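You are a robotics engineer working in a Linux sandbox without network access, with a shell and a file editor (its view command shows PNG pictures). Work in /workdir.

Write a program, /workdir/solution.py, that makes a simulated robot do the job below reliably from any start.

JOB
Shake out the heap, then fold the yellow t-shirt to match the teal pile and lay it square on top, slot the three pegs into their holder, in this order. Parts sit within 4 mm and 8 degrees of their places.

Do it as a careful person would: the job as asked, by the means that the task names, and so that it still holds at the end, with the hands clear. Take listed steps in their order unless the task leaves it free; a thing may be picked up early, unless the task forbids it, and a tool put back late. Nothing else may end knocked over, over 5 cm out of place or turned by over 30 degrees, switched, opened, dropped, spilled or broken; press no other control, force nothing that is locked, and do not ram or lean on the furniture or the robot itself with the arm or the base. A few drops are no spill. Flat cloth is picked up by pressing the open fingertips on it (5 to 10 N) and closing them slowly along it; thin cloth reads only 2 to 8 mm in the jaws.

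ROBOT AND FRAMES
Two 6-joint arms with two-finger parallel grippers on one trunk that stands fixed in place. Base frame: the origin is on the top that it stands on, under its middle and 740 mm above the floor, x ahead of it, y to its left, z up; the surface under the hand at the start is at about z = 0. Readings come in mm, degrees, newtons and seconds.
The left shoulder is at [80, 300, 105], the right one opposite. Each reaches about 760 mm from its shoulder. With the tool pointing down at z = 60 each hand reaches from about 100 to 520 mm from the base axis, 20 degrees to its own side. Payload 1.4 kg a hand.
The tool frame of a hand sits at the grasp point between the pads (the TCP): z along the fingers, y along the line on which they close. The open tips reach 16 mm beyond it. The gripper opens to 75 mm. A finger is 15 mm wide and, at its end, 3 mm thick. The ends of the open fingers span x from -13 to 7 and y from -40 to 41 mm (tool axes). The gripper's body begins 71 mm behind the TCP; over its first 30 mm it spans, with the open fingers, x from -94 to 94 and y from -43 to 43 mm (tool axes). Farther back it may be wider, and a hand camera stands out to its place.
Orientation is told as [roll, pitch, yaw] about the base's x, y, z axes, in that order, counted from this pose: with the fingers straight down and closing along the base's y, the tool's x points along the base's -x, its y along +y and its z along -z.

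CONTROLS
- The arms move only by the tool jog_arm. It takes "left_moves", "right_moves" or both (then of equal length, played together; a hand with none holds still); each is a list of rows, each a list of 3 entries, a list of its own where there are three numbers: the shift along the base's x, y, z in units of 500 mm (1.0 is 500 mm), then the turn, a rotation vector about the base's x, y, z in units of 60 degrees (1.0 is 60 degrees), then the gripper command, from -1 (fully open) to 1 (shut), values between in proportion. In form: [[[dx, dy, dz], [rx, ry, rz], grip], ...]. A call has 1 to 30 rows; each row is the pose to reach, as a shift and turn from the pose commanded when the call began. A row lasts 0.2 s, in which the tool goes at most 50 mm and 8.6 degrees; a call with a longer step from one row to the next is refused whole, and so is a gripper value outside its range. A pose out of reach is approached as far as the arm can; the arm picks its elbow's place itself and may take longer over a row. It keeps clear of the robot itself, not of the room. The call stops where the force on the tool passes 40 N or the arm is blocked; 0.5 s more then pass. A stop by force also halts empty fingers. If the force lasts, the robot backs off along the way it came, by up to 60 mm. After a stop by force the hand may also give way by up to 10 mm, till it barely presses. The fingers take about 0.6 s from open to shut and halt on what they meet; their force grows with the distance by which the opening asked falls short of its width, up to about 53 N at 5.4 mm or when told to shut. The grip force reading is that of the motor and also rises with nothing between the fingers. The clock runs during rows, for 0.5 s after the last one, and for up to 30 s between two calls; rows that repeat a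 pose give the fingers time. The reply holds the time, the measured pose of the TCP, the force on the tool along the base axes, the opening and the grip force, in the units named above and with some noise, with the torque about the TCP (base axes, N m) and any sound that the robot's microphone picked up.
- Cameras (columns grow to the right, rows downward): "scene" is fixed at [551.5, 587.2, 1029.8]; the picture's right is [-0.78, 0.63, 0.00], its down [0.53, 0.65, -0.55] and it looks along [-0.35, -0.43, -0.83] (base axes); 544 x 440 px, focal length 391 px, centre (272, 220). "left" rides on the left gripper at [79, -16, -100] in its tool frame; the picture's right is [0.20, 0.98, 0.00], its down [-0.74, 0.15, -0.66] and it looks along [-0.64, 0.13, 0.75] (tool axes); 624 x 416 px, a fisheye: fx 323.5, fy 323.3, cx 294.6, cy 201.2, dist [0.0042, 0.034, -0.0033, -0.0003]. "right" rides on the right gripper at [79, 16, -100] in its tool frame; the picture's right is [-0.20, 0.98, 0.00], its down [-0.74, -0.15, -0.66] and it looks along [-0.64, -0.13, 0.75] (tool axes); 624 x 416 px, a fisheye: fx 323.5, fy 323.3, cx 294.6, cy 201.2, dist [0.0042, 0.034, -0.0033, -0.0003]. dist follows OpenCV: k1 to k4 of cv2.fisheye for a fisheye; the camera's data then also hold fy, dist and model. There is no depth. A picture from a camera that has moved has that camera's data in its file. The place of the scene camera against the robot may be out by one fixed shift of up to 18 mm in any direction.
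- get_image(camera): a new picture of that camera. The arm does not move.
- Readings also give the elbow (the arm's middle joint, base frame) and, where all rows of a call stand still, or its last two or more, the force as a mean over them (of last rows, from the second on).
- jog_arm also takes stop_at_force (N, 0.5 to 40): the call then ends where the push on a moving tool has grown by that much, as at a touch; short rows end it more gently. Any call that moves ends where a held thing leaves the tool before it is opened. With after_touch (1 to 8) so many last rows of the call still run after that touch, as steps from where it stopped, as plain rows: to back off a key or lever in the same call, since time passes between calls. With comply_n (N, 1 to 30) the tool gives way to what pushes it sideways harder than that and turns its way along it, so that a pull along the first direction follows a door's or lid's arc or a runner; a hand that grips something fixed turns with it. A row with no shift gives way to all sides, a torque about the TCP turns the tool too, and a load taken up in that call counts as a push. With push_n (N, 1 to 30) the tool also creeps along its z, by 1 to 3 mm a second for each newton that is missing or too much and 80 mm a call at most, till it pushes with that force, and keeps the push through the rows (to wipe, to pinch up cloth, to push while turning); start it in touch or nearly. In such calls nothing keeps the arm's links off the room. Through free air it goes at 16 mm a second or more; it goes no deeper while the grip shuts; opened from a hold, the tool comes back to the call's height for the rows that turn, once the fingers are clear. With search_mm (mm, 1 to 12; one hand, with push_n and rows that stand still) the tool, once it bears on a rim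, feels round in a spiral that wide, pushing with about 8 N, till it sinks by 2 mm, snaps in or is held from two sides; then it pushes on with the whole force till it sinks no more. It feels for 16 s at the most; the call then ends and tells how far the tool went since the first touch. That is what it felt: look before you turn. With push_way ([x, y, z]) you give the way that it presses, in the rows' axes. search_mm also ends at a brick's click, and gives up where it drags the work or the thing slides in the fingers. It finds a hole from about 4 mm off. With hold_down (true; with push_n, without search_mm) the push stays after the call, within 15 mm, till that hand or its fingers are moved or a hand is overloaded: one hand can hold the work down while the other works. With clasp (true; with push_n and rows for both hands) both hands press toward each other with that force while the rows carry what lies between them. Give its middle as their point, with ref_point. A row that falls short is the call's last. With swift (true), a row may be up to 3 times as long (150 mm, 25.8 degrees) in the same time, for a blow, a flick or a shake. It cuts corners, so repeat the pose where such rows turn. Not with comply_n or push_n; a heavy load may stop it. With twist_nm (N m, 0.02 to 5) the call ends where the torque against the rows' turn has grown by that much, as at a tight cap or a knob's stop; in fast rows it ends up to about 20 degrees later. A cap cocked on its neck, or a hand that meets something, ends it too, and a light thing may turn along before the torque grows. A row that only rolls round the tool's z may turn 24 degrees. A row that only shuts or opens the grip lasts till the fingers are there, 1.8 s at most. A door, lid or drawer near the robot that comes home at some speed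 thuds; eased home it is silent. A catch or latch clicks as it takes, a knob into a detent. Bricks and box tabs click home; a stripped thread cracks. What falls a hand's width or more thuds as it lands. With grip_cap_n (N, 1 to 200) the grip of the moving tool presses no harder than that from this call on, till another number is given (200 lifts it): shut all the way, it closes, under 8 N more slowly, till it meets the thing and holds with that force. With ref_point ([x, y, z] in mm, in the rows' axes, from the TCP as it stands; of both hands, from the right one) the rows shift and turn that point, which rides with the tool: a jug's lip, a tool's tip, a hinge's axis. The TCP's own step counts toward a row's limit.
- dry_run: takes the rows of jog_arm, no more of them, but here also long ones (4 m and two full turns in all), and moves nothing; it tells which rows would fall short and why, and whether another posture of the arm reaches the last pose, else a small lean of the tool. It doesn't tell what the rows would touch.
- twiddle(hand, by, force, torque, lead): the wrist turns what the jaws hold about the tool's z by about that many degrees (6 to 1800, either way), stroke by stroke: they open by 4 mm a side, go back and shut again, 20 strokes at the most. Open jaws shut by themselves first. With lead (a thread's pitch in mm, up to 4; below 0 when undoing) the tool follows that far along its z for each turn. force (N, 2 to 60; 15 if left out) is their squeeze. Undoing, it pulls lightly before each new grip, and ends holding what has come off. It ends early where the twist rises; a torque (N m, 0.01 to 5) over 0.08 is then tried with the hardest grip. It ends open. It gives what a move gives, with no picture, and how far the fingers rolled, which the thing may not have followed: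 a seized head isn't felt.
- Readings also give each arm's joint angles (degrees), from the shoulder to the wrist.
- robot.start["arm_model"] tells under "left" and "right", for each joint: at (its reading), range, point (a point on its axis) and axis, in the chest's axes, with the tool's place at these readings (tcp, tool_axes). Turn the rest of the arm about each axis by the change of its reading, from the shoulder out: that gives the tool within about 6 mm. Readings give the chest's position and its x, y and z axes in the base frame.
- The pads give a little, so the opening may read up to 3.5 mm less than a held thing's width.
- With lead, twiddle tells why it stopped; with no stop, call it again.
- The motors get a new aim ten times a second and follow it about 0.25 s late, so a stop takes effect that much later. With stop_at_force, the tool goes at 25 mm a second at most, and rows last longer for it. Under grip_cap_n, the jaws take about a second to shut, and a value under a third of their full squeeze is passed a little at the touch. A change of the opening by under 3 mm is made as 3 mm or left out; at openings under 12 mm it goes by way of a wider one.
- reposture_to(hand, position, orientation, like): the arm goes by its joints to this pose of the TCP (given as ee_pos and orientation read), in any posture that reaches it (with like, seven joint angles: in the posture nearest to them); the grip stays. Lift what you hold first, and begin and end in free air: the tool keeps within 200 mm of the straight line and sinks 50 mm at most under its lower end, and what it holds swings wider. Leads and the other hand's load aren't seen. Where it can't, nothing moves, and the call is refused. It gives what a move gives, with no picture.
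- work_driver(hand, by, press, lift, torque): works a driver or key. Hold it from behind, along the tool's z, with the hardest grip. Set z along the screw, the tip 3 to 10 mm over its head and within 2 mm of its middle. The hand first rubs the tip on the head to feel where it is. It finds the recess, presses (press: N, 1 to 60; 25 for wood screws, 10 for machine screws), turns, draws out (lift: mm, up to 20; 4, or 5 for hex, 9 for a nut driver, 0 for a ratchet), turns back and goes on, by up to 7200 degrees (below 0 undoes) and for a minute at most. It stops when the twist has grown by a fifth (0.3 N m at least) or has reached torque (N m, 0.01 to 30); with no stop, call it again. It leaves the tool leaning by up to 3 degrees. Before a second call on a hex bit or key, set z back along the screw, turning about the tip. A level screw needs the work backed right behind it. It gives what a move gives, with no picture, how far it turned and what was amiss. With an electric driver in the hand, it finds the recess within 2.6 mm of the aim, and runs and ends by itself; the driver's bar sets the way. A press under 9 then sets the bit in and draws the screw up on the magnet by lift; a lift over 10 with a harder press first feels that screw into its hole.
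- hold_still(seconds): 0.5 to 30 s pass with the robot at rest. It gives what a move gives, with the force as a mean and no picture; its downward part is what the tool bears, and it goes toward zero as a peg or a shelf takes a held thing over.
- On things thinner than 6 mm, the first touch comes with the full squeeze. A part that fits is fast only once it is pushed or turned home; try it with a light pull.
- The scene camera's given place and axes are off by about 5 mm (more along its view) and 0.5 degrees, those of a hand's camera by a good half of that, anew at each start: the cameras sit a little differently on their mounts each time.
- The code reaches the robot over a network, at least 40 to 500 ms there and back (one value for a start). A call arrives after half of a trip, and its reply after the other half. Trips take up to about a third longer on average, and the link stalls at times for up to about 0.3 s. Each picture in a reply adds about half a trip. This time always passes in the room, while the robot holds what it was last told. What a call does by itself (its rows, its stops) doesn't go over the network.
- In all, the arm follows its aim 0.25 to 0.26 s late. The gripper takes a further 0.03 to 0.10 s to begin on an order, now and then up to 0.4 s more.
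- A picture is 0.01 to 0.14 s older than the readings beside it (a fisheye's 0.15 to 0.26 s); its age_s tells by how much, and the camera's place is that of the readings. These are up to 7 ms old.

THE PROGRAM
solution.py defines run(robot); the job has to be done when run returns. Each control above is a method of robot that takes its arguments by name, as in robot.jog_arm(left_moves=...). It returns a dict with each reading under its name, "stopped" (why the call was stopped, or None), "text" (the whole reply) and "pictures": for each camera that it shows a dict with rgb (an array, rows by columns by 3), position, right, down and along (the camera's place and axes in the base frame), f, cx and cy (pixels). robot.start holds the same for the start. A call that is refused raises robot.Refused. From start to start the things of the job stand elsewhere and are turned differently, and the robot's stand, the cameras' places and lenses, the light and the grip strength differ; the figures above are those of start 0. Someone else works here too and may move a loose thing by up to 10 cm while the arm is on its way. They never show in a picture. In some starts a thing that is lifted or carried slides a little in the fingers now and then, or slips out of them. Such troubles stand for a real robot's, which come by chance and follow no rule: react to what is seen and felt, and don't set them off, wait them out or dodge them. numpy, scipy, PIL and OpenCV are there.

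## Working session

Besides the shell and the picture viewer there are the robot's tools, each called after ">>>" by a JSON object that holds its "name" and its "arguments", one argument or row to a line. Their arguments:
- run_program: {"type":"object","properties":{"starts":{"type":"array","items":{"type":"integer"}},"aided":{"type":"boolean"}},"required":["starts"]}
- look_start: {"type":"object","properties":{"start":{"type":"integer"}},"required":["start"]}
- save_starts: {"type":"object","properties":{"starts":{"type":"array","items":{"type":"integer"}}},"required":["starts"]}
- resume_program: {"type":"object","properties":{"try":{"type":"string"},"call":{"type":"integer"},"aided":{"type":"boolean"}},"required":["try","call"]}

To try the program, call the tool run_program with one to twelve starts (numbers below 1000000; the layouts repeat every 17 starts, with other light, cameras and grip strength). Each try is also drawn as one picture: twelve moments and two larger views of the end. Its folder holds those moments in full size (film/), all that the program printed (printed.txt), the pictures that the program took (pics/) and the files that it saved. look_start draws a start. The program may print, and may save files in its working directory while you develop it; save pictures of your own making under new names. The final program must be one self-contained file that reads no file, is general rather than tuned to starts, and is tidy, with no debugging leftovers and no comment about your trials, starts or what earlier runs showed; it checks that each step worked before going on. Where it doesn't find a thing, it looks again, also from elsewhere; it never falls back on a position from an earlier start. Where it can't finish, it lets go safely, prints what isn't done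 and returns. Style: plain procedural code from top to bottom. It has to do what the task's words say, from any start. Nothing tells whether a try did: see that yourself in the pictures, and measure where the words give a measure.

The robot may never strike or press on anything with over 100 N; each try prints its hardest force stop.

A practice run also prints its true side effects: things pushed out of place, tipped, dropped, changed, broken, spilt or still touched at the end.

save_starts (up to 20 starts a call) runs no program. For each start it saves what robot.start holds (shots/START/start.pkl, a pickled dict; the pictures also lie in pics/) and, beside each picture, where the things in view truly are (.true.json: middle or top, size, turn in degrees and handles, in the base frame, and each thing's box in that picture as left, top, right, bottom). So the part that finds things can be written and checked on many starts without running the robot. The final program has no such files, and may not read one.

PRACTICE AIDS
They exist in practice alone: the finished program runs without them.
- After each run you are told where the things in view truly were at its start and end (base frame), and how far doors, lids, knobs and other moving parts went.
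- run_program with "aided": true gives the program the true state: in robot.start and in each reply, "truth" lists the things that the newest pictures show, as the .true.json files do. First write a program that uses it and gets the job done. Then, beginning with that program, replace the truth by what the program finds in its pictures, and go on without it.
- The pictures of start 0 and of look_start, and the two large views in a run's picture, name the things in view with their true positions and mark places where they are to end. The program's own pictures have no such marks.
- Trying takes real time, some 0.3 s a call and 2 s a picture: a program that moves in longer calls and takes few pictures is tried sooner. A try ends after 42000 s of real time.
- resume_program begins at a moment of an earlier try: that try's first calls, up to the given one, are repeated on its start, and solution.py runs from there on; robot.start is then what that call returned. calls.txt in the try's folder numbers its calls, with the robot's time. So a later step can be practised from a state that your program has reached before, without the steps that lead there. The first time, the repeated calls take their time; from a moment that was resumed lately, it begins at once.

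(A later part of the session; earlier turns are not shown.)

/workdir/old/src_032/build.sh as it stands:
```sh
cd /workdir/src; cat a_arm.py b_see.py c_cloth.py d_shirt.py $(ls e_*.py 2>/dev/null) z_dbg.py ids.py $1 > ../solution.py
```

View /tmp/h.png

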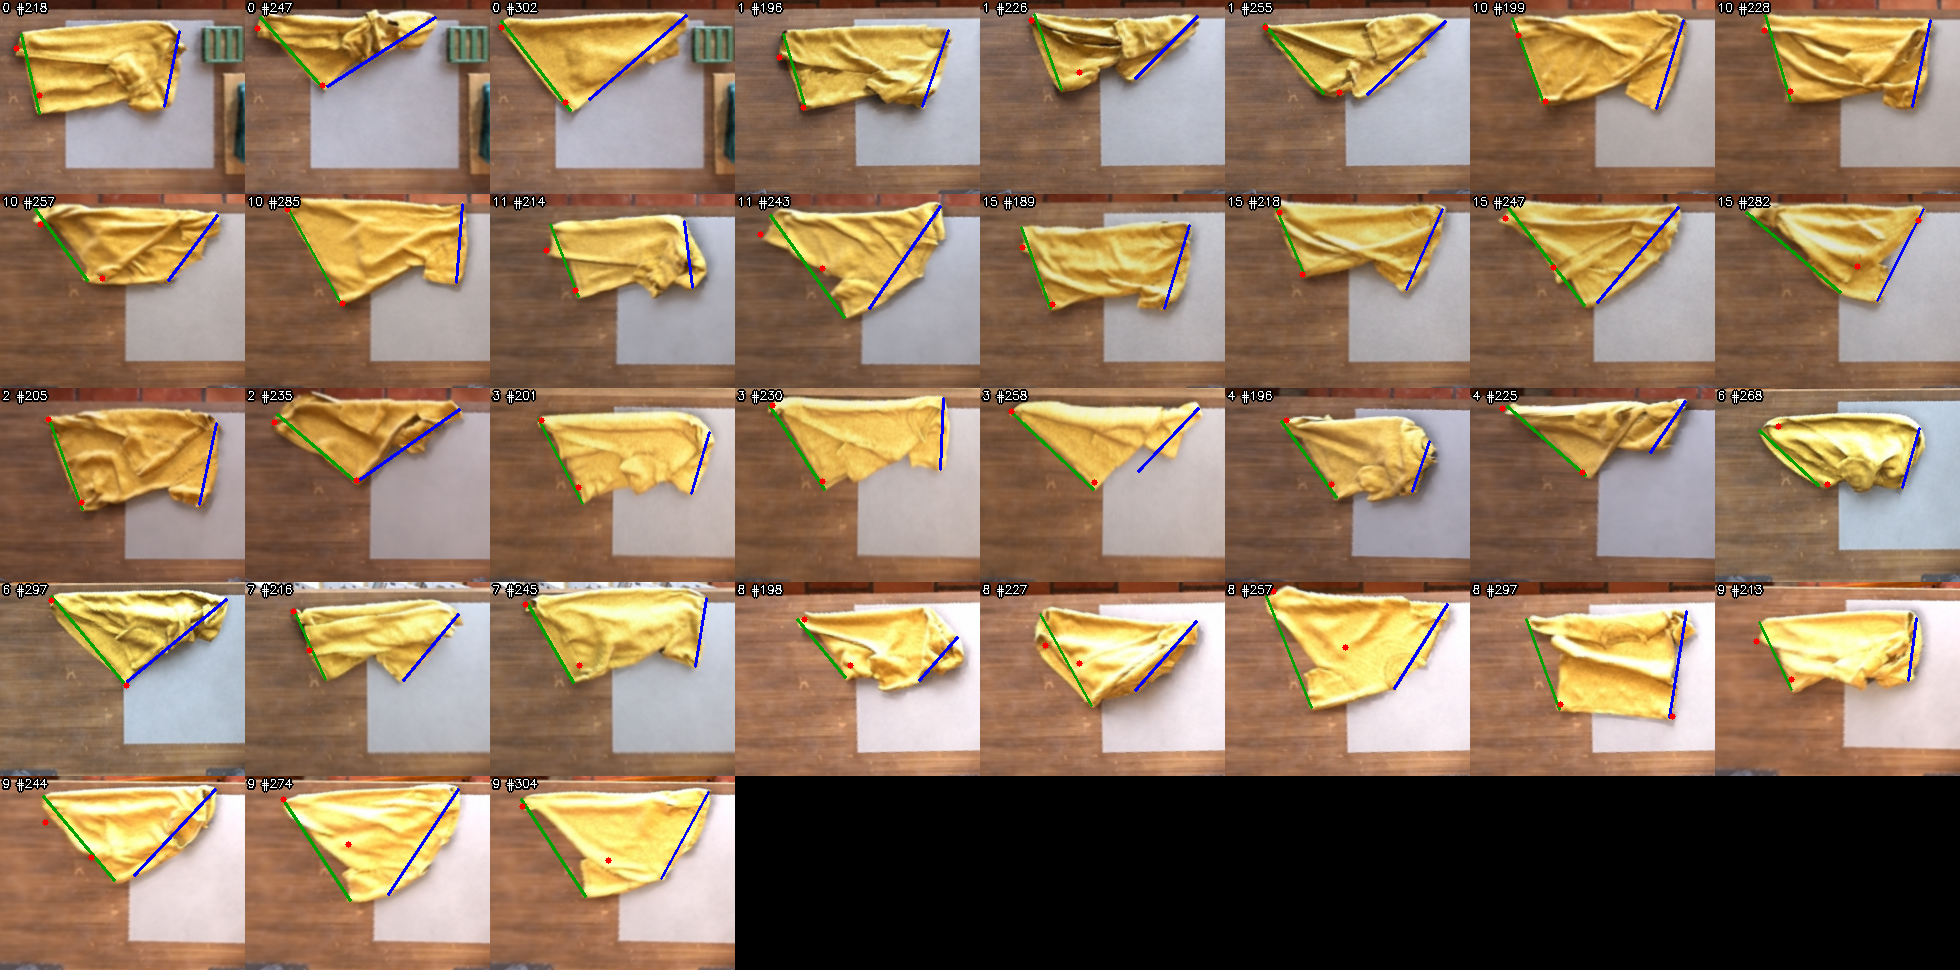

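```bash
cd /workdir; wc -l src/*.py; cat src/build.sh; cat src/a_arm.py
```

```text
   333 src/a_arm.py
   320 src/b_see.py
   222 src/c_cloth.py
   411 src/d_shirt.py
   381 src/e_pegs.py
    56 src/f_job.py
   112 src/fake.py
    11 src/fk.py
     1 src/ids.py
    50 src/job11.py
    32 src/job13.py
    58 src/job14.py
    48 src/job15.py
    18 src/job16.py
    32 src/job17.py
    11 src/job18.py
    41 src/job19.py
    40 src/job23.py
    10 src/job24.py
    44 src/job26.py
    37 src/job28.py
    46 src/job31.py
    44 src/job32.py
    23 src/job33.py
    41 src/z_dbg.py
  2422 total
cd /workdir/src; cat a_arm.py b_see.py c_cloth.py d_shirt.py e_pegs.py f_job.py z_dbg.py ids.py $1 > ../solution.py
import re
from itertools import product

import cv2
import numpy as np
from scipy.ndimage import map_coordinates
from scipy.optimize import least_squares
from scipy.spatial.transform import Rotation as Rot

HANDS = ("left", "right")
SIDE = {"left": 1, "right": -1}
OTHER = {"left": "right", "right": "left"}
BASE = {"left": np.array([60.0, 300.0]), "right": np.array([60.0, -300.0])}
TOOL_DOWN = np.diag([-1.0, 1.0, -1.0])
TIP = np.array([-3.0, 0.0, 16.0])  # middle of the fingertips, in the tool frame
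WRIST_TO_TIP = TIP + [43.5, 0, 166.5]
UP = np.array([0.0, 0.0, 1.0])
AHEAD = np.array([1.0, 0.0])
JOINT_RANGE = np.array([[-140, -84, 28, -83, -83, -113], [140, 114, 168, 83, 83, 113]])
# Balls that stand for the left arm (the right one mirrors y): link, centre in the link's frame, radius.
BALLS = np.array([
    [0, 0, 0, 137, 64], [0, 0, -10, 262, 58], [1, 0, -5, 70, 39], [1, 0, -5, 125, 25], [1, 0, -7, 180, 24],
    [1, -5, -19, 265, 22], [2, 0, -25, 49, 20], [2, -78, 0, 79, 30], [2, -35, 0, 79, 25], [3, 7, -13, 36, 20],
    [4, 8, 0, -83, 30], [4, -82, -38, -92, 14], [4, -88, 35, -92, 12], [4, 81, -23, -135, 14],
    [4, 70, 26, -98, 10], [4, -45, 0, -100, 25], [4, 3, 0, -10, 14]])
RADII = BALLS[:, 4]
ALONG_EDGE = (1, 0.12, 0.12)  # cloth bends freely about the fingertips' edge, the tool's x
SAME_SLOPE = ((0.15, 1, 0.15), (0.15, 1, 0.15), (0.15, 13, 0.15))  # the jaws close as steeply as asked
SAME_FACING = ((0.2, 0.1, 0.1), (0.5, 8, 0.5), (0.2, 0.1, 0.1))  # what hangs from the jaws keeps facing the robot
# Usual errors and their spread: of the six joints and the hand's droop (degrees), then of a camera's mount
# (shifts in mm, turns in degrees).
ARM_ERRORS = np.array([[0, 0.2, 0.3, 0.9, 0, 0, 1.3, 0, 0, 0, 0, 0, 0],
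                       [1.3, 0.5, 0.6, 1.8, 1.7, 2, 0.3, 1.5, 1.5, 1.5, 0.3, 0.3, 0.3]])
SCENE_ERRORS = np.array([[0, 0, 0, 0, 0, 0], [10, 10, 10, 0.4, 0.4, 0.5]])
ERRORS = {"left": ARM_ERRORS, "right": ARM_ERRORS, "scene": SCENE_ERRORS}

state = {}  # the robot, its newest readings and their errors, the openings asked of the jaws and what they pinch


class Setback(Exception):
    """A step did not work out."""


# ---------------------------------------------------------------- geometry

def unit(v):
    v = np.asarray(v, float)
    return v / (np.linalg.norm(v) + 1e-12)


def at(p, z):
    return np.array([p[0], p[1], z], float)


def left_of(d):
    return np.array([-d[1], d[0]])


def angle(d):
    return np.degrees(np.arctan2(d[1], d[0]))


def heading(degrees):
    return np.array([np.cos(np.radians(degrees)), np.sin(np.radians(degrees))])


def turn(axis, degrees):
    """Rotations about one axis."""
    return Rot.from_rotvec(np.multiply.outer(np.radians(degrees), unit(axis))).as_matrix()


def tilt(lean):
    """Turn that leans the fingertips along `lean`, by its length in degrees."""
    return turn([lean[1], -lean[0], 0], np.hypot(*lean))


def tool(yaw, lean=(0, 0)):
    return tilt(lean) @ turn(UP, yaw) @ TOOL_DOWN


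def axes_from(x, z):
    """Tool axes with this x, and z as near to the given one as that allows."""
    x = unit(x)
    z = unit(z - x * (x @ z))
    return np.column_stack([x, np.cross(z, x), z])


def turn_by(degrees):
    """The rotation with this rotation vector."""
    return cv2.Rodrigues(np.radians(degrees))[0]


def turn_between(Ra, Rb):
    return np.degrees(Rot.from_matrix(Rb @ Ra.T).as_rotvec())


def between(a, b, t):
    """The pose a share t of the way from a to b. A pose is (place of the fingertips, tool axes as columns)."""
    return a[0] + (b[0] - a[0]) * t, turn_by(turn_between(a[1], b[1]) * t) @ a[1]


# ---------------------------------------------------------------- arm model

def joints(hand, p, R):
    """Joint angles for a pose or a stack of poses. Beyond reach the elbow bends backward."""
    wrist = p - R @ WRIST_TO_TIP - at(BASE[hand], 105)
    swing = np.arctan2(wrist[..., 1], wrist[..., 0])
    cos, sin = np.cos(swing)[..., None], np.sin(swing)[..., None]
    out, left, up = cos * R[..., 0, :] + sin * R[..., 1, :], cos * R[..., 1, :] - sin * R[..., 0, :], R[..., 2, :]
    pitch = np.arctan2(out[..., 2], up[..., 2]) % (2 * np.pi)
    r = np.hypot(wrist[..., 0], wrist[..., 1]) - 20 - 73.9 * np.sin(pitch)
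    h = wrist[..., 2] - 73.9 * np.cos(pitch)
    c = (r * r + h * h - 264 ** 2 - 252.2 ** 2) / (2 * 264 * 252.2)
    bend = np.arccos(np.clip(c, -1, 1)) - np.maximum(0, c - 1)
    shoulder = np.arctan2(r, h) - np.arctan2(252.2 * np.sin(bend), 264 + 252.2 * np.cos(bend))
    elbow = bend + np.radians(13.77)
    x = out * np.cos(pitch)[..., None] - up * np.sin(pitch)[..., None]
    return np.degrees(np.stack([swing, shoulder, elbow, pitch - shoulder - elbow,
                                np.arcsin(np.clip(left[..., 2], -1, 1)), np.arctan2(-x[..., 1], x[..., 0])], -1))


def frames(hand, q):
    """Origins and axes of the links for a stack of joint angles; the last one is the tool's pose."""
    x, y, z = np.eye(3)
    swing = turn(z, q[:, 0])
    upper, fore, wrist = [swing @ turn(y, a) for a in (q[:, 1], q[:, 1:3].sum(1) - 13.77, q[:, 1:4].sum(1))]
    neck = wrist @ turn(x, -q[:, 4])
    axes = [upper, fore, wrist, neck, neck @ turn(z, q[:, 5])]
    steps = [at(BASE[hand], 105) + 20 * swing @ x, 264 * upper @ z, 252.2 * fore @ z, 73.9 * wrist @ z,
             axes[4] @ WRIST_TO_TIP]
    return np.cumsum(steps, 0), np.array(axes)


def twists(hand, p, R, point):
    """How a point on the hand shifts and turns for one degree of each joint, and of the hand's droop."""
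    origins, axes = [part[:, 0] for part in frames(hand, joints(hand, p, R)[None])]
    lines = np.array([UP, *[axes[0][:, 1]] * 3, -axes[2][:, 0], R[:, 2], np.cross(UP, R[:, 2])])
    pivots = np.array([at(BASE[hand], 0), *origins[[0, 1, 2, 3, 3, 2]]])
    return np.hstack([np.radians(np.cross(lines, point - pivots)), lines])


def trued(hand, p, R, sign=1):
    """The true pose for a read one, or with a sign of -1 the other way round."""
    twist = sign * state["errors"][hand][:7] @ twists(hand, p, R, p)
    return p + twist[:3], turn_by(twist[3:]) @ R


def balls(hand, q):
    """Centres of the arm's balls, for each row of joint angles."""
    origins, axes = frames(hand, np.atleast_2d(q))
    link = BALLS[:, 0]
    return np.swapaxes(origins[link], 0, 1) + np.einsum("bnij,bj->nbi", axes[link], BALLS[:, 1:4] * [1, SIDE[hand], 1])


def gap(a, b):
    """Least distance between two arms, given by their balls."""
    return (np.linalg.norm(a[:, :, None] - b[:, None], axis=-1) - RADII[:, None] - RADII).min((1, 2))


def strain(hand, q, other, floor):
    """By how much postures break the joints' ranges or come too near the arm's own axis, the table,
    the trunk or the other arm."""
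    own = balls(hand, q)
    shoulder, elbow, pitch = np.radians([q[:, 1], q[:, 1:3].sum(1) - 13.77, q[:, 1:4].sum(1)])
    excess = [
        (12 - 264 * np.sin(shoulder) - 252.2 * np.sin(elbow) - 73.9 * np.sin(pitch)) / 4,
        np.maximum(JOINT_RANGE[0] - q, q - JOINT_RANGE[1]).max(1),
        np.minimum(q[:, 2] - 123, q[:, 2] + 0.35 * q[:, 3] - 146),
        (50 - q[:, 2]) / 12,
        (floor + 6 + RADII - own[..., 2])[:, :-1].max(1),
        (58 + RADII - np.linalg.norm(own[..., :2], axis=-1)).max(1),
        (105 + RADII - np.linalg.norm(own - at(BASE[OTHER[hand]], 50), axis=-1)).max(1),
        np.zeros(len(q)) if other is None else (40 - gap(own, other)) / 2]
    return (np.maximum(0, excess) ** 2).sum(0)


def plan(wishes, care=1, floor=0, before=None):
    """Tool axes, as near to each hand's wish as the arms can take them.

    A wish is (places, axes). `care` weighs the errors of the axes' components (base axes by tool axes);
    `before` holds the poses just before, to whose joint angles the new ones keep close.
    """
    dice = np.random.default_rng(0)
    best = {h: (before or wishes)[h][1] for h in wishes}
    arms = {h: None if h in wishes else balls(h, joints(h, *pose(h))) for h in HANDS}
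    total = {}
    for spread in (30, 22, 15, 10, 6, 3, 1.5):
        for h, (places, wish) in wishes.items():
            turns = Rot.from_rotvec(dice.normal(0, spread, (120 if before else 500, 3)), degrees=True).as_matrix()
            R = np.concatenate([[best[h], wish], turns @ best[h]])
            cost = ((R - wish) ** 2 * care).sum((1, 2))
            for p in np.atleast_2d(places):
                q = joints(h, p, R)
                cost += strain(h, q, arms[OTHER[h]], floor) / 30 + (np.maximum(0, abs(q[:, 4]) - 55) / 50) ** 2
            if before:
                cost += (((q - joints(h, *before[h])) / 55) ** 4).sum(1)
            best[h], arms[h], total[h] = R[cost.argmin()], balls(h, q[cost.argmin()]), cost.min()
    return best, sum(total.values())


def planned(stations, care, floor=0):
    """Stations (dicts of the hands' wished poses), cut short and given axes that the arms can take."""
    done = [{h: pose(h) for h in stations[0]}]
    for a, b in zip(done[:1] + list(stations), stations):
        count = 1 + int(max(max(np.linalg.norm(b[h][0] - a[h][0]) / 70,
                                np.linalg.norm(turn_between(a[h][1], b[h][1])) / 25) for h in b))
        for t in np.linspace(0, 1, count + 1)[1:]:
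            wishes = {h: between(a[h], b[h], t) for h in b}
            axes, cost = plan(wishes, care, floor, done[-1])
            done.append({h: (wishes[h][0], axes[h]) for h in b})
            trace(done[-1], wishes, cost)  #dbg
    return done[1:]


# ---------------------------------------------------------------- moving

def reading(hand, name):
    return state["readings"][hand + "_" + name]


def read_pose(hand):
    R = Rot.from_euler("xyz", reading(hand, "orientation"), degrees=True).as_matrix() @ TOOL_DOWN
    return np.array(reading(hand, "ee_pos"), float) + R @ TIP, R


def pose(hand):
    return trued(hand, *read_pose(hand))


def rows_between(a, b, step, degrees):
    """How many rows of at most this step and turn lie between two stations (dicts of the hands' poses)."""
    return max(max(np.linalg.norm(b[h][0] - b[h][1] @ TIP - a[h][0] + a[h][1] @ TIP) / step,
                   np.linalg.norm(turn_between(a[h][1], b[h][1])) / degrees) for h in a)


def play(rows, **options):
    """Play each hand's rows of (place, axes, opening); tells why they were stopped, if they were.

    A row that an arm cannot take ends a call. The next call then leads on to the row behind it.
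    """
    origin, pace = {h: pose(h) for h in rows}, 3 if options.get("swift") else 1
    while all(rows.values()):
        lead = int(rows_between(origin, {h: own[0] for h, own in rows.items()}, 47 * pace, 8 * pace))
        call = {h: [*[(*between(origin[h], own[0], (k + 1) / (lead + 1)), own[0][2]) for k in range(lead)], *own][:30]
                for h, own in rows.items()}
        moves = {}
        for hand, own in call.items():
            p0, R0 = trued(hand, *origin[hand], -1)
            moves[hand + "_moves"] = []
            for place, axes, opening in own:
                p, R = trued(hand, place, axes, -1)
                moves[hand + "_moves"].append([((p - R @ TIP - p0 + R0 @ TIP) / 500).tolist(),
                                               (turn_between(R0, R) / 60).tolist(),
                                               float(np.clip(1 - opening / 37.5, -1, 1))])
                state["opening"][hand] = opening
        try:
            reply = state["readings"] = state["robot"].jog_arm(**moves, **options)
        except state["robot"].Refused as refusal:
            state["readings"] = state["robot"].hold_still(seconds=0.5)
            log('REFUSED', refusal)  #dbg
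            return str(refusal)
        note(call)  #dbg
        if reply["stopped"]:
            return reply["stopped"]
        short = re.search(r"out of reach.*?row (\d+)", reply["text"])
        origin = {h: pose(h) if short else call[h][-1][:2] for h in rows}
        rows = {h: own[max(1, (int(short[1]) if short else 30) - lead):] for h, own in rows.items()}
    return None


def go(*stations, step=44, opening=None, wait=0, rest=0, **options):
    """Straight moves through stations (dicts of the hands' poses), in rows of at most `step` mm,
    with `wait` rows at the first station and `rest` rows at the last."""
    path = [{h: pose(h) for h in stations[0]}, *stations]
    degrees = 20 if options.get("swift") else 7.5
    total = np.cumsum([0] + [1e-6 + rows_between(a, b, step, degrees) for a, b in zip(path, path[1:])])
    marks = np.interp(np.linspace(0, total[-1], int(total[-1]) + 2)[1:], total, np.arange(len(path)))
    rows = {h: [] for h in path[0]}
    for mark in sorted([*marks, *[1] * wait, *[marks[-1]] * rest]):
        i = min(int(mark), len(path) - 2)
        for h, own in rows.items():
            own.append((*between(path[i][h], path[i + 1][h], mark - i),
                        state["opening"][h] if opening is None else opening))
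    return play(rows, **options)


def shifted(hands, shift):
    """The hands' poses, moved by one shift."""
    return {h: (pose(h)[0] + shift, pose(h)[1]) for h in hands}


def fly(goals, above=120, opening=None):
    """Quick moves of empty hands by their joints at a safe height, one after the other where they would meet."""
    ends = [{h: pose(h) for h in goals}, goals]
    if max(np.linalg.norm((goals[h][0] - pose(h)[0])[:2]) + np.linalg.norm(turn_between(goals[h][1], pose(h)[1]))
           for h in goals) < 50:
        return go(goals, opening=opening, rest=1)
    raised = []
    for end in ends:
        wishes = {h: (at(p, max(p[2], above)), R) for h, (p, R) in end.items()}
        axes = plan(wishes, floor=above - 40)[0]
        raised.append({h: (wishes[h][0], axes[h]) for h in goals})
    first, last = [{h: joints(h, *end.get(h, pose(h))) for h in HANDS} for end in raised]
    t = np.linspace(0, 1, 25)
    routes = []
    for share, lead in ((1, "left"), (0.7, "left"), (0.7, "right"), (0.5, "left"), (0.5, "right")):
        q = {h: first[h] + np.outer(np.clip((t if h == lead else t - 1 + share) / share, 0, 1), last[h] - first[h])
             for h in HANDS}
        routes.append((sum(strain(h, q[h], balls(OTHER[h], q[OTHER[h]]), 0).max() for h in goals) - 40 * share, q))
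    log('  fly', [round(r[0]) for r in routes])  #dbg
    tools = {h: [part[-1] for part in frames(h, q)] for h, q in min(routes, key=lambda r: r[0])[1].items()}
    middle = [{h: (at(tools[h][0][i], max(tools[h][0][i][2], above)), tools[h][1][i]) for h in goals}
              for i in range(len(t))]
    return go(*middle, goals, step=100, opening=opening, rest=1, swift=True)


def park(centre=(340, 0), radius=260, hands=HANDS):
    """Put the arms where they hide least of a patch of the table from the scene camera."""
    eye = np.array(state["robot"].start["pictures"]["scene"]["position"], float)
    spots = np.array([at(centre + r * radius * heading(a), 0) for r in (0.5, 1) for a in range(0, 360, 15)])
    sight = (eye - spots) / np.linalg.norm(eye - spots, axis=1)[:, None]
    goals = {}
    for hand in hands:
        options = []
        for swing, r in product((70, 100, 130), (250, 380)):
            out = heading(SIDE[hand] * swing)
            goal = at(BASE[hand] + r * out, 150), tool(angle(out), out * 12)
            miss = np.linalg.norm(np.cross(balls(hand, joints(hand, *goal))[0, :, None] - spots, sight), axis=-1)
            options.append(((miss < np.maximum(RADII, 45)[:, None] + 25).any(0).sum() + swing / 100 + r / 1000, goal))
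        goals[hand] = min(options, key=lambda o: o[0])[1]
    fly(goals, above=140)
```

```bash
cd /workdir; cat src/b_see.py
```

```text
# ---------------------------------------------------------------- seeing

def look(camera):
    """A new picture, with the camera's pose corrected for the errors known so far."""
    reply = state["robot"].get_image(camera=camera)
    picture = reply["pictures"][camera]
    eye, effects = np.array(picture["position"], float), np.eye(6)
    if camera in HANDS:
        p, R = read_pose(camera)
        effects = np.vstack([twists(camera, p, R, eye), np.kron(np.eye(2), R.T)])
    twist = state["errors"][camera] @ effects
    axes = {name: turn_by(twist[3:]) @ picture[name] for name in ("right", "down", "along")}
    picture = dict(picture, position=eye + twist[:3], effects=effects, **axes)
    keep(camera, reply, picture)  #dbg
    return picture


def project(picture, points):
    axes = np.array([picture["right"], picture["down"], picture["along"]], float)
    q = (points - picture["position"]) @ axes.T
    if "dist" in picture:
        r = np.hypot(q[..., 0], q[..., 1]) + 1e-9
        theta = np.arctan2(r, q[..., 2])
        scale = theta * np.polyval(list(picture["dist"])[::-1] + [1], theta ** 2) / r
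    else:
        scale = 1 / np.maximum(q[..., 2], 1)
    return (picture["cx"] + picture["f"] * q[..., 0] * scale,
            picture["cy"] + picture.get("fy", picture["f"]) * q[..., 1] * scale)


def grid(centre, half, step, along=AHEAD):
    """Places on the table, row by row along `along`; `half` is the half length and half width."""
    s, t = np.meshgrid(*[np.arange(-v, v + step / 2, step) for v in np.broadcast_to(half, 2)], indexing="ij")
    return np.asarray(centre[:2], float) + s[..., None] * along + t[..., None] * left_of(along)


def sample(picture, points):
    """The picture's colours at a grid of points; black where it does not show them."""
    u, v = project(picture, points)
    smooth = cv2.GaussianBlur(np.asarray(picture["rgb"], np.float32), (0, 0), 0.6)
    return cv2.remap(smooth, u.astype(np.float32), v.astype(np.float32), cv2.INTER_LINEAR)


def top_view(picture, places, z):
    return sample(picture, np.dstack([places, np.full(places.shape[:2], float(z))]))


def disc(pixels):
    return cv2.getStructuringElement(cv2.MORPH_ELLIPSE, (int(pixels) | 1, int(pixels) | 1))


def morph(mask, operation, pixels):
    return cv2.morphologyEx(mask.astype(np.uint8), operation, disc(pixels)) > 0


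def yellowness(view):
    r, g, b = view[..., 0], view[..., 1], view[..., 2]
    return np.where(r > g - 12, (g - b - 0.7 * (r - g)) / (g + 60), 0)


def yellow(view, step):
    """Yellow cloth, with the narrow highlights on it that the camera shows as white."""
    cloth = yellowness(view) > 0.11
    white = (view[..., :2].min(-1) > 246) & ~cloth
    narrow = white & ~morph(morph(white, cv2.MORPH_OPEN, 24 / step), cv2.MORPH_DILATE, 16 / step)
    return cloth | (narrow & morph(cloth, cv2.MORPH_DILATE, 20 / step))


def teal(view, step):
    r, g, b = view[..., 0], view[..., 1], view[..., 2]
    return (g - r > 0.13 * (g + 40)) & (b - r > 0.72 * (g - r))


def pieces(mask, places, weight=1.0):
    """The places of each connected part of a mask, holes included; the weightiest comes first."""
    step = np.linalg.norm(places[0, 1] - places[0, 0])
    mask, weight, found = morph(mask, cv2.MORPH_OPEN, 4 / step), np.broadcast_to(weight, mask.shape), []
    for outline in cv2.findContours(mask.astype(np.uint8), cv2.RETR_EXTERNAL, cv2.CHAIN_APPROX_NONE)[0]:
        if cv2.contourArea(outline) * step ** 2 > 120:
            found.append(cv2.drawContours(np.zeros(mask.shape, np.uint8), [outline], -1, 1, -1) > 0)
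    return [places[inside] for inside in sorted(found, key=lambda inside: -weight[inside].sum())]


def patches(picture, colour, centre, half, step, heights):
    """Points of the table under each thing of a colour that fills these heights; the largest comes first."""
    places = grid(centre, half, step)
    views = [top_view(picture, places, z) for z in heights]
    weight = np.clip(yellowness(views[0]) - 0.15, 0.001, 0.1) if colour is yellow else 1.0
    return pieces(np.all([colour(view, step) for view in views], 0), places, weight)


def in_view(picture, hand, places, z):
    """Which places a hand's picture shows, clear of its own fingers."""
    p, R = pose(hand)
    free = np.zeros(np.shape(picture["rgb"]), np.float32)
    free[2:-90, 2:-2] = 1
    for side in (1, -1):
        corners = [(x, side * (reading(hand, "grip_width") / 2 + y), depth) for depth, width, thickness in
                   ((2, 10, 5), (-35, 15, 12), (-75, 22, 28)) for x in (-width, width) for y in (-4, thickness)]
        pixels = np.column_stack(project(picture, p + np.array(corners) @ R.T)).astype(np.int32)
        cv2.fillConvexPoly(free, cv2.convexHull(pixels), (0, 0, 0))
    return top_view(dict(picture, rgb=free), places, z)[..., 0] > 0.99


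def raster(points, centre, half, step, along=AHEAD):
    """Which cells of a grid hold points."""
    mask = np.zeros(grid(centre, half, step).shape[:2], bool)
    cells = np.int32(np.floor(((points - centre[:2]) @ np.column_stack([along, left_of(along)]) + half) / step + 0.51))
    cells = cells[((cells >= 0) & (cells < mask.shape)).all(1)]
    mask[cells[:, 0], cells[:, 1]] = True
    return mask


def offset(picture, hand, colour, heights, outline, p, guess):
    """By how much a hand's picture shows a known outline shifted around p, and how well the two agree then."""
    step, half, reach = 2.5, 100, 45
    places = grid(p + guess, half, step)
    seen = np.all([colour(top_view(picture, places, z), step) for z in heights], 0)
    weight = np.exp(-((places - p - guess) ** 2).sum(-1) / 2 / 55 ** 2)
    weight *= np.all([in_view(picture, hand, places, z) for z in heights], 0)
    known = raster(outline, p, half + reach, step)
    agreed = cv2.matchTemplate(np.float32(2 * known - 1), np.float32((2 * seen - 1) * weight), cv2.TM_CCORR)
    agreed /= weight.sum() + 1
    shifts = -grid((0, 0), reach, step)
    best = np.unravel_index((agreed - (shifts ** 2).sum(-1) / 150 ** 2).argmax(), agreed.shape)
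    return guess + shifts[best], agreed[best] * ((seen * weight).sum() > 0.015 * weight.sum())


def footprint(*search):
    return (patches(*search) + [np.zeros((0, 2))])[0]


def nearby(points, p, radius):
    return points[np.linalg.norm(points - p[:2], axis=1) < radius]


def tip_of(points, out):
    reach = points @ out
    return points[reach > reach.max() - 3].mean(0)


def corner_of(points, side, end):
    """Where a thing's side and end meet; `side` and `end` point outward, at right angles."""
    p = tip_of(points, unit(side + end))
    for _ in range(2):
        back, inward = (p - points) @ end, (p - points) @ side
        along_side = points[(back > 12) & (back < 36)]
        along_end = points[(inward > 6) & (inward < 32)]
        if min(len(along_side), len(along_end)) < 10:
            break
        p = side * np.percentile(along_side @ side, 99) + end * np.percentile(along_end @ end, 99)
    return p


def farthest_pair(points):
    hull = cv2.convexHull(points.astype(np.float32))[:, 0].astype(float)
    apart = np.linalg.norm(hull[:, None] - hull, axis=-1)
    return hull[list(np.unravel_index(apart.argmax(), apart.shape))]


def box_of(points, toward=AHEAD):
    """Middle, axis (the one nearest to `toward`), length and width of the tightest box."""
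    centre, _, degrees = cv2.minAreaRect(points.astype(np.float32))
    axis = max((heading(degrees + k) for k in (0, 90, 180, 270)), key=lambda d: d @ toward)
    return np.array(centre), axis, np.ptp(points @ axis), np.ptp(points @ left_of(axis))


def see_shirt(thick=6):
    """The shirt's footprint in the scene camera, with the arms out of the way."""
    park()
    points = footprint(look("scene"), yellow, (350, 60), (300, 560), 2, (thick / 2,))
    if len(points) < 2000:
        raise Setback("the yellow shirt is not in sight")
    return points


def camera_mount(hand):
    """Where the hand's camera sits, and its axes (right, down, along) as rows, in the tool frame."""
    picture, (p, R) = state["readings"]["pictures"][hand], read_pose(hand)
    return R.T @ (picture["position"] - p), np.array([picture[name] for name in ("right", "down", "along")]) @ R


def look_down(hand, target, height, roll=0, beside=False):
    """A picture from as nearly straight above `target` as the hand's camera gets, with the wrist rolled
    by about so many degrees. The target shows between the open fingers, or beside the nearly shut ones."""
    mount, axes = state["mount"][hand]
    sight, out = unit(([0.7, -0.18, 1] if beside else [0, -0.15, 1]) @ axes), unit(target[:2] - BASE[hand])
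    other = balls(OTHER[hand], joints(OTHER[hand], *pose(OTHER[hand])))
    options = []
    for back, aside in product(range(-80, 400, 40), (0, -60, 60)):
        eye = target + at(left_of(out) * aside - out * back, height)
        R = turn(target - eye, np.arange(0, 360, 10)) @ Rot.align_vectors([unit(target - eye)], [sight])[0].as_matrix()
        p = eye - R @ mount
        q = joints(hand, p, R)
        cost = np.hypot(back, aside) + 0.3 * abs(q[:, 5] - roll) + 10 * strain(hand, q, other, 60)
        options.append((cost.min(), p[cost.argmin()], R[cost.argmin()]))
    _, p, R = min(options, key=lambda o: o[0])
    fly({hand: (p, R)}, above=min(170, p[2]), opening=13 if beside else 75)
    go(shifted([hand], 0))
    return look(hand)


def sharpened(points):
    """The shirt's footprint from the scene camera, corrected wherever the right hand's camera sees it from above."""
    centre, z = box_of(points)[0], 8
    picture, places, rough = look_down("right", at(centre, z), 330), grid(centre, 280, 2), raster(points, centre, 280, 2)
    close = yellow(top_view(picture, places, z), 2) & morph(rough, cv2.MORPH_DILATE, 41)
    found = pieces(np.where(in_view(picture, "right", places, z), close, rough), places)
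    if not found or len(found[0]) < 0.6 * len(points):
        raise Setback("the cloth is not where it was seen")
    return found[0]


def see_folded(colour, centre, z):
    """The footprint of a folded shirt as the right hand sees it from high above, and that picture."""
    picture = look_down("right", at(centre, z), 400, beside=True)
    points = footprint(picture, colour, centre, 200, 2, (z,))
    if len(points) < 5000:
        raise Setback("the cloth is not where it was seen")
    return points, picture


def outline_of(points, centre, axis):
    """How far a folded shirt's edges lie from a centre, ahead along the axis, left, behind and right;
    and by how much anything sticks out beyond each."""
    edges, tips = [], []
    for out in (axis, left_of(axis), -axis, -left_of(axis)):
        s, bands = (points - centre) @ out, np.round((points - centre) @ left_of(out) / 8)
        profile = [s[bands == band].max() for band in np.unique(bands)]
        edges.append(np.percentile(profile, 65))
        tips.append(max(profile))
    return np.array(edges), np.subtract(tips, edges)


def neckline(picture, hand, centre, half, opening, z):
    """How clearly a hand's picture shows the front collar's arc, open toward `opening`, and where."""
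    places = grid(centre, np.add(half, 70), 1, opening)
    view = top_view(picture, places, z)
    cloth = morph(yellow(view, 1) & in_view(picture, hand, places, z), cv2.MORPH_ERODE, 9)
    shade = np.log(view[..., 1] + view[..., 2] + 20)
    s, t = np.mgrid[-12:13, -12:13]
    scores = []
    for depth in (42, 54, 66):
        lines = []
        for u in np.linspace(-0.9, 0.9, 11):
            normal = unit([1, -2 * u * depth / 55])
            across, along = (s * normal[0] + t * normal[1]) / 1.3, (s * normal[1] - t * normal[0]) / 4.5
            kernel = (across ** 2 - 1) * np.exp(-(across ** 2 + along ** 2) / 2)
            dark = cv2.dilate(cv2.filter2D(shade, -1, kernel - kernel.mean()) * cloth, disc(7))
            lines.append(np.roll(dark, (-round(depth * u * u), -round(55 * u)), (0, 1))[70:-70, 70:-70])
        scores.append(np.percentile(lines, 25, axis=0))
    score = np.max(scores, 0)
    return score.max(), places[70:-70, 70:-70][np.unravel_index(score.argmax(), score.shape)]




# ---------------------------------------------------------------- calibrating

EDGE_HEIGHT = 4  # of the outline of a flat shirt
# Views of the flat shirt: aim (from the hem, and toward the hand's side), the camera's height, the wrist's roll.
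VIEWS = ((30, 110, 190, -70), (30, -110, 210, 70), (380, 110, 190, 70), (380, -110, 190, -70),
         (200, 0, 330, 0), (60, 0, 230, 0))


def on_table(eye, sights):
    return eye + sights * (EDGE_HEIGHT - eye[2]) / sights[:, 2:]


def shirt_edge(picture, hand, centre):
    """Lines of sight to the shirt's outline in a hand's picture."""
    places = grid(centre, 330, 1.5)
    cloth = raster(footprint(picture, yellow, centre, 330, 1.5, (EDGE_HEIGHT,)), centre, 330, 1.5)
    edge = morph(cloth, cv2.MORPH_GRADIENT, 3) & morph(in_view(picture, hand, places, EDGE_HEIGHT), cv2.MORPH_ERODE, 9)
    sights = np.column_stack([places[edge], np.full(edge.sum(), EDGE_HEIGHT)])[::9] - picture["position"]
    return sights[-sights[:, 2] > 0.5 * np.linalg.norm(sights, axis=1)]


def fit_errors(outline, eye, views):
    """Further errors of the arms and cameras with which the hands' views of the shirt's edge fall on its outline
    as the scene camera shows it from `eye`, and the median distance that is left."""
    centre = outline.mean(0)
    inside = np.uint8(raster(outline, centre, 400, 2))
    distance = cv2.distanceTransform(1 - inside, cv2.DIST_L2, 0) - cv2.distanceTransform(inside, cv2.DIST_L2, 0)
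    distance = 2 * cv2.GaussianBlur(np.float64(distance - 0.5 * np.sign(distance)), (0, 0), 1.5)

    def errors_of(x):
        return {name: part * ERRORS[name][1] for name, part in zip(ERRORS, np.split(x[1:], [13, 26]))}

    def distances(x):
        errors, places = errors_of(x), []
        for hand, picture, sights in views:
            twist = errors[hand] @ picture["effects"]
            places.append(on_table(picture["position"] + twist[:3], sights @ turn_by(twist[3:]).T))
        seen = on_table(eye, (np.vstack(places) - eye - errors["scene"][:3]) @ turn_by(errors["scene"][3:]))
        return map_coordinates(distance, (seen[:, :2] - centre + 400).T / 2, order=1, mode="nearest") - 3 * x[0]

    x = np.zeros(33)
    for limit in (40, 12, 5):
        x = least_squares(lambda x: np.append(limit * np.tanh(distances(x) / limit) / 7, x), x, max_nfev=15).x
    log('  calibrated', 'grow', (3 * x[0]).round(1), 'left', np.percentile(abs(distances(x)), [50, 80, 95]).round(1), len(distances(x)))  #dbg
    return errors_of(x), np.median(abs(distances(x)))


def calibrate(hem, along):
    """Find the errors of the arms and cameras from views of the flat shirt's corners in many postures."""
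    park()
    scene, views = look("scene"), []
    outline = footprint(scene, yellow, hem + along * 200, 400, 2, (EDGE_HEIGHT,))
    for hand in HANDS:
        for s, t, height, roll in VIEWS:
            target = hem + along * s + left_of(along) * t * SIDE[hand]
            picture = look_down(hand, at(target, 0), height, roll * SIDE[hand])
            views.append((hand, picture, shirt_edge(picture, hand, hem + along * 200)))
        park()
    errors, left = fit_errors(outline, scene["position"], views)
    if left > 4:
        raise Setback("the cameras do not agree on where the shirt lies")
    state.update(errors={name: state["errors"][name] + errors[name] for name in errors}, calibrated=True)
    log('  errors', {k: v.round(1).tolist() for k, v in state['errors'].items()})  #dbg
```

```bash
cd /workdir; cat src/c_cloth.py
```

```text
# ---------------------------------------------------------------- holding cloth

HOVER = 55  # how far the hand stands back to look at what it is to pinch


def held(hand):
    return state["opening"][hand] == 0 and reading(hand, "grip_width") > 0.3


def spot(outline, p, inward, depth, camera=None, floor=0):
    """A place to pinch, `depth` mm in from the point p on the edge of the cloth that covers `outline`.

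    `camera` is the side on which the hand's camera is to be, if it matters; `floor` is the height of what
    the cloth lies on.
    """
    return {"outline": outline, "seen": p, "inward": unit(inward), "depth": depth, "camera": camera, "floor": floor}


def edge_spot(outline, corner, side, end, back, depth, slant=0, camera=None):
    """On the edge that faces `side`, `back` mm from its corner with the edge that faces `end`;
    the pinch goes in by `slant` degrees askew, toward the diagonal."""
    return spot(outline, corner - end * back, -heading(slant) @ [side, end], depth, camera)


def pinch_axes(spots, slope, before=None):
    """Tool axes for closing across each edge, with the inner fingertip raised by `slope` degrees."""
    options = []
    for turns in product((0, 180), repeat=len(spots)):
        wishes = {}
        for (h, s), extra in zip(spots.items(), turns):
            R = tool(angle(s["inward"]) + 90 + extra, s["inward"] * slope)
            if s["camera"] is None or R[:2, 0] @ s["camera"] > 0:
                wishes[h] = np.array([at(s["p"] - R[:2, 2] * HOVER / 2, HOVER), at(s["p"] - s["inward"] * 4, 8),
                                      at(s["p"] + s["inward"] * s["depth"], 3)]) + UP * s["floor"], R
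        if len(wishes) == len(spots):
            options.append(plan(wishes, SAME_SLOPE, before=before))
    axes, cost = min(options, key=lambda o: o[1])
    trace({h: (at(s['p'], 3), axes[h]) for h, s in spots.items()}, None, cost)  #dbg
    return axes


def jaws(s, R):
    """The line from the outer to the inner fingertip for a pinch at this spot."""
    across = R[:, 1] * np.sign(R[:2, 1] @ s["inward"])
    return across * min(75, (s["depth"] + 14) / np.hypot(*across[:2]))


def sag(R):
    """How much lower than their middle the fingertips' corners are as the tool pitches."""
    return 10 * abs(R[2, 0])


def over(spots, axes, height, back=0):
    """Poses with the lower fingertip this high over each spot."""
    poses = {}
    for h, s in spots.items():
        R, line = axes[h], jaws(s, axes[h])
        middle = s["p"] + s["inward"] * s["depth"] - line[:2] / 2 - R[:2, 2] * back
        poses[h] = at(middle, s["floor"] + height + abs(line[2]) / 2 + sag(R)), R
    return poses


def correct(hand, s, thick):
    """Find a spot in its hand's picture: first the outline around it, then the very edge."""
    picture, heights = look(hand), (s["floor"] + thick / 2,)
    shift, agreed = offset(picture, hand, yellow, heights, s["outline"], s["seen"], s["p"] - s["seen"])
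    log('  refine', hand, s['seen'].round(), 'guess', (s['p'] - s['seen']).round(), 'shift', shift.round(), 'agreed', round(float(agreed), 2))  #dbg
    if agreed < 0.65:
        raise Setback("the cloth is not where it was seen")
    places = grid(s["seen"] + shift, (12, 6), 1, s["inward"])
    rows = yellow(top_view(picture, places, heights[0]), 1).mean(1) > 0.4
    if rows.any() and in_view(picture, hand, places[:rows.argmax() + 1], heights[0]).mean() > 0.7:
        s["seen"] = s["seen"] + s["inward"] * (rows.argmax() - 12)
        log('    snap', rows.argmax() - 12)  #dbg
    s["p"], s["camera"] = s["seen"] + shift, pose(hand)[1][:2, 0]


def aim(spots, thick, slope, above):
    """Bring the open hands over the spots and correct these by the hands' cameras; gives the tool axes."""
    axes = pinch_axes(spots, slope)
    for _ in range(3):
        state["opening"].update({h: np.linalg.norm(jaws(s, axes[h])) for h, s in spots.items()})
        fly(over(spots, axes, HOVER, HOVER / 2), above)
        before = {h: s["p"] for h, s in spots.items()}
        for h, s in spots.items():
            correct(h, s, thick)
        moved = max(np.linalg.norm(s["p"] - before[h]) for h, s in spots.items())
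        if moved > 5:
            axes = pinch_axes(spots, slope, {h: (at(s["p"], s["floor"]), axes[h]) for h, s in spots.items()})
        if moved < 30:
            break
    return axes


def pinch(spots, thick, slope, above, wait):
    """Set one fingertip inside each edge and sweep the edge against it with the other."""
    axes = aim(spots, thick, slope, above)
    go(over(spots, axes, thick + 16), over(spots, axes, 2), step=24)
    rows = {}
    for h, s in spots.items():
        (p, R), line = pose(h), jaws(s, axes[h])
        closing = line * [1, 1, -np.sign(line[2])] / 2
        rows[h] = [(p + closing * (1 - share), R, state["opening"][h] * share)
                   for share in (*[1] * wait, 0.8, 0.6, 0.4, 0.2, 0, 0)]
    play(rows, push_n=7, push_way=[0, 0, -1])
    state["grip"].update({h: dict(s, pose=pose(h)) for h, s in spots.items()})


def take(spots, thick=6, slope=6, above=110, least=0.8):
    """Pinch the cloth at these spots, deeper where a hand gets less than `least` mm of it."""
    spots = {h: dict(s, p=s["seen"]) for h, s in spots.items()}
    for attempt in range(3):
        pinch(spots, thick, slope, above, 4 + 3 * attempt)
        spots = {h: dict(s, depth=s["depth"] + 7) for h, s in spots.items()
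                 if not (least if attempt < 2 else 0.3) < reading(h, "grip_width") < 14}
        if not spots:
            return
        log('MISS', list(spots))  #dbg
        let_go({h: -s["inward"] * 20 for h, s in spots.items()})
    raise Setback("the fingers do not get hold of the cloth")


def carry(stations, care=ALONG_EDGE, floor=0, **options):
    """Move with cloth in the hands and check that it is still there; after a stop, cut on to later stations."""
    route = planned(stations, care, floor)
    for attempt in range(4):
        stopped = go(*route, **options)
        if not all(held(h) for h in route[0]):
            raise Setback("the cloth slipped from the fingers")
        away = [max(np.linalg.norm(p - pose(h)[0]) for h, (p, _) in station.items()) for station in route]
        if not stopped or (attempt and away[-1] < 40):
            return
        route = route[min(np.argmin(away) + attempt, len(route) - 1):]
    raise Setback("the arm was stopped: " + stopped)


def let_go(sweeps, gap=16):
    """Open the hands and brush the pinched edges flat, each along its sweep."""
    raised = {h: (pose(h)[0] + UP * abs(pose(h)[1][2, 1]) * gap / 2, pose(h)[1]) for h in sweeps}
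    route = planned([{h: (p + at(sweeps[h] * share, rise), R) for h, (p, R) in raised.items()}
                     for share, rise in ((1, 4), (1.3, 60))], 1)
    state["opening"].update({h: reading(h, "grip_width") + gap for h in sweeps})
    go(raised, *route, step=28, wait=3)


def draw_out(hand):
    """Lift the cloth that one hand holds, shake it loose and draw it out across the free table."""
    def over_table(share, z):
        return {hand: (np.array([330, 75 + SIDE[hand] * 220 * share, z]), tool(0))}

    park(hands=[OTHER[hand]])
    go(*planned([{hand: (at(pose(hand)[0], 430), pose(hand)[1])}, over_table(0, 450)], 0.3))
    p, R = pose(hand)
    play({hand: [(p - UP * drop, R, 0) for drop in (0, 70, 0, 70, 0)]}, swift=True)
    go(*planned([over_table(*place) for place in ((-0.9, 430), (-0.5, 250), (0.4, 80), (1, 20))], 0.3))
    let_go({hand: np.array([0, SIDE[hand] * 20])}, 30)


def put_down():
    """Let go with both hands; cloth that is in the air is laid on the table first."""
    lifting = [h for h in HANDS if held(h) and pose(h)[0][2] > 45][-1:]
    others = [h for h in HANDS if h not in lifting and state["opening"][h] < 30]
    if others:
        let_go({h: np.zeros(2) for h in others}, 30)
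    for hand in lifting:
        draw_out(hand)


def span():
    return np.linalg.norm(pose("left")[0] - pose("right")[0])


def midpoint():
    return (pose("left")[0] + pose("right")[0])[:2] / 2


def facing():
    """The heading at right angles to the line between the hands."""
    return angle(-left_of(pose("left")[0] - pose("right")[0]))


def tension():
    across = unit(pose("left")[0] - pose("right")[0])
    return (np.array(reading("right", "wrist_force")) - reading("left", "wrist_force")) @ across / 2


def follow(hand, rotation, lean=(0, 0)):
    """Tool axes that keep the fingertips' edge along the pinched cloth, turned by `rotation` since the pinch,
    and lean as near to the given way as that allows."""
    grip = state["grip"][hand]
    edge = at(left_of(grip["inward"]), 0)
    return axes_from(rotation @ edge * np.sign(edge @ grip["pose"][1][:, 0]), tool(0, lean)[:, 2])


def leaning(hand):
    z = pose(hand)[1][:, 2]
    return unit(z[:2]) * np.degrees(np.arccos(-z[2]))


def pair(centre, z, yaw):
    """Both hands as far apart as they pinched, about a centre, and turned with the cloth to face `yaw`."""
    left, right = [state["grip"][h]["pose"][0] for h in HANDS]
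    line, half = at(left_of(heading(yaw)), 0), np.linalg.norm(left - right) / 2 + 2
    swing = turn(UP, angle(line) - angle(left - right))
    return {h: (at(centre, z) + SIDE[h] * half * line, follow(h, swing)) for h in HANDS}


def fold(goals, out, rise, lean, brush):
    """Turn the held cloth over, like a page, and let go of it at each hand's goal; `out` points from the fold
    toward the hands. These roll with the cloth and end with their tips leaning toward it by `lean` degrees."""
    hinge = at(left_of(out), 0)
    inward = {h: (turn(hinge, 180) @ at(state["grip"][h]["inward"], 0))[:2] for h in goals}
    stations = [{} for _ in range(10)]
    for h, goal in goals.items():
        start = pose(h)[0]
        height = rise * np.linalg.norm(goal - start) / 2 + 10
        log('  fold', h, 'start', start.round(), 'goal', goal.round())  #dbg
        for station, t in zip(stations, np.linspace(0.1, 1, 10)):
            station[h] = (start + (goal - start) * (1 - np.cos(np.pi * t)) / 2 + UP * height * np.sin(np.pi * t),
                          follow(h, turn(hinge, -180 * t), leaning(h) * (1 - t) + inward[h] * lean * t))
    carry(stations, step=34)
    let_go({h: -brush * inward[h] for h in goals})
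```

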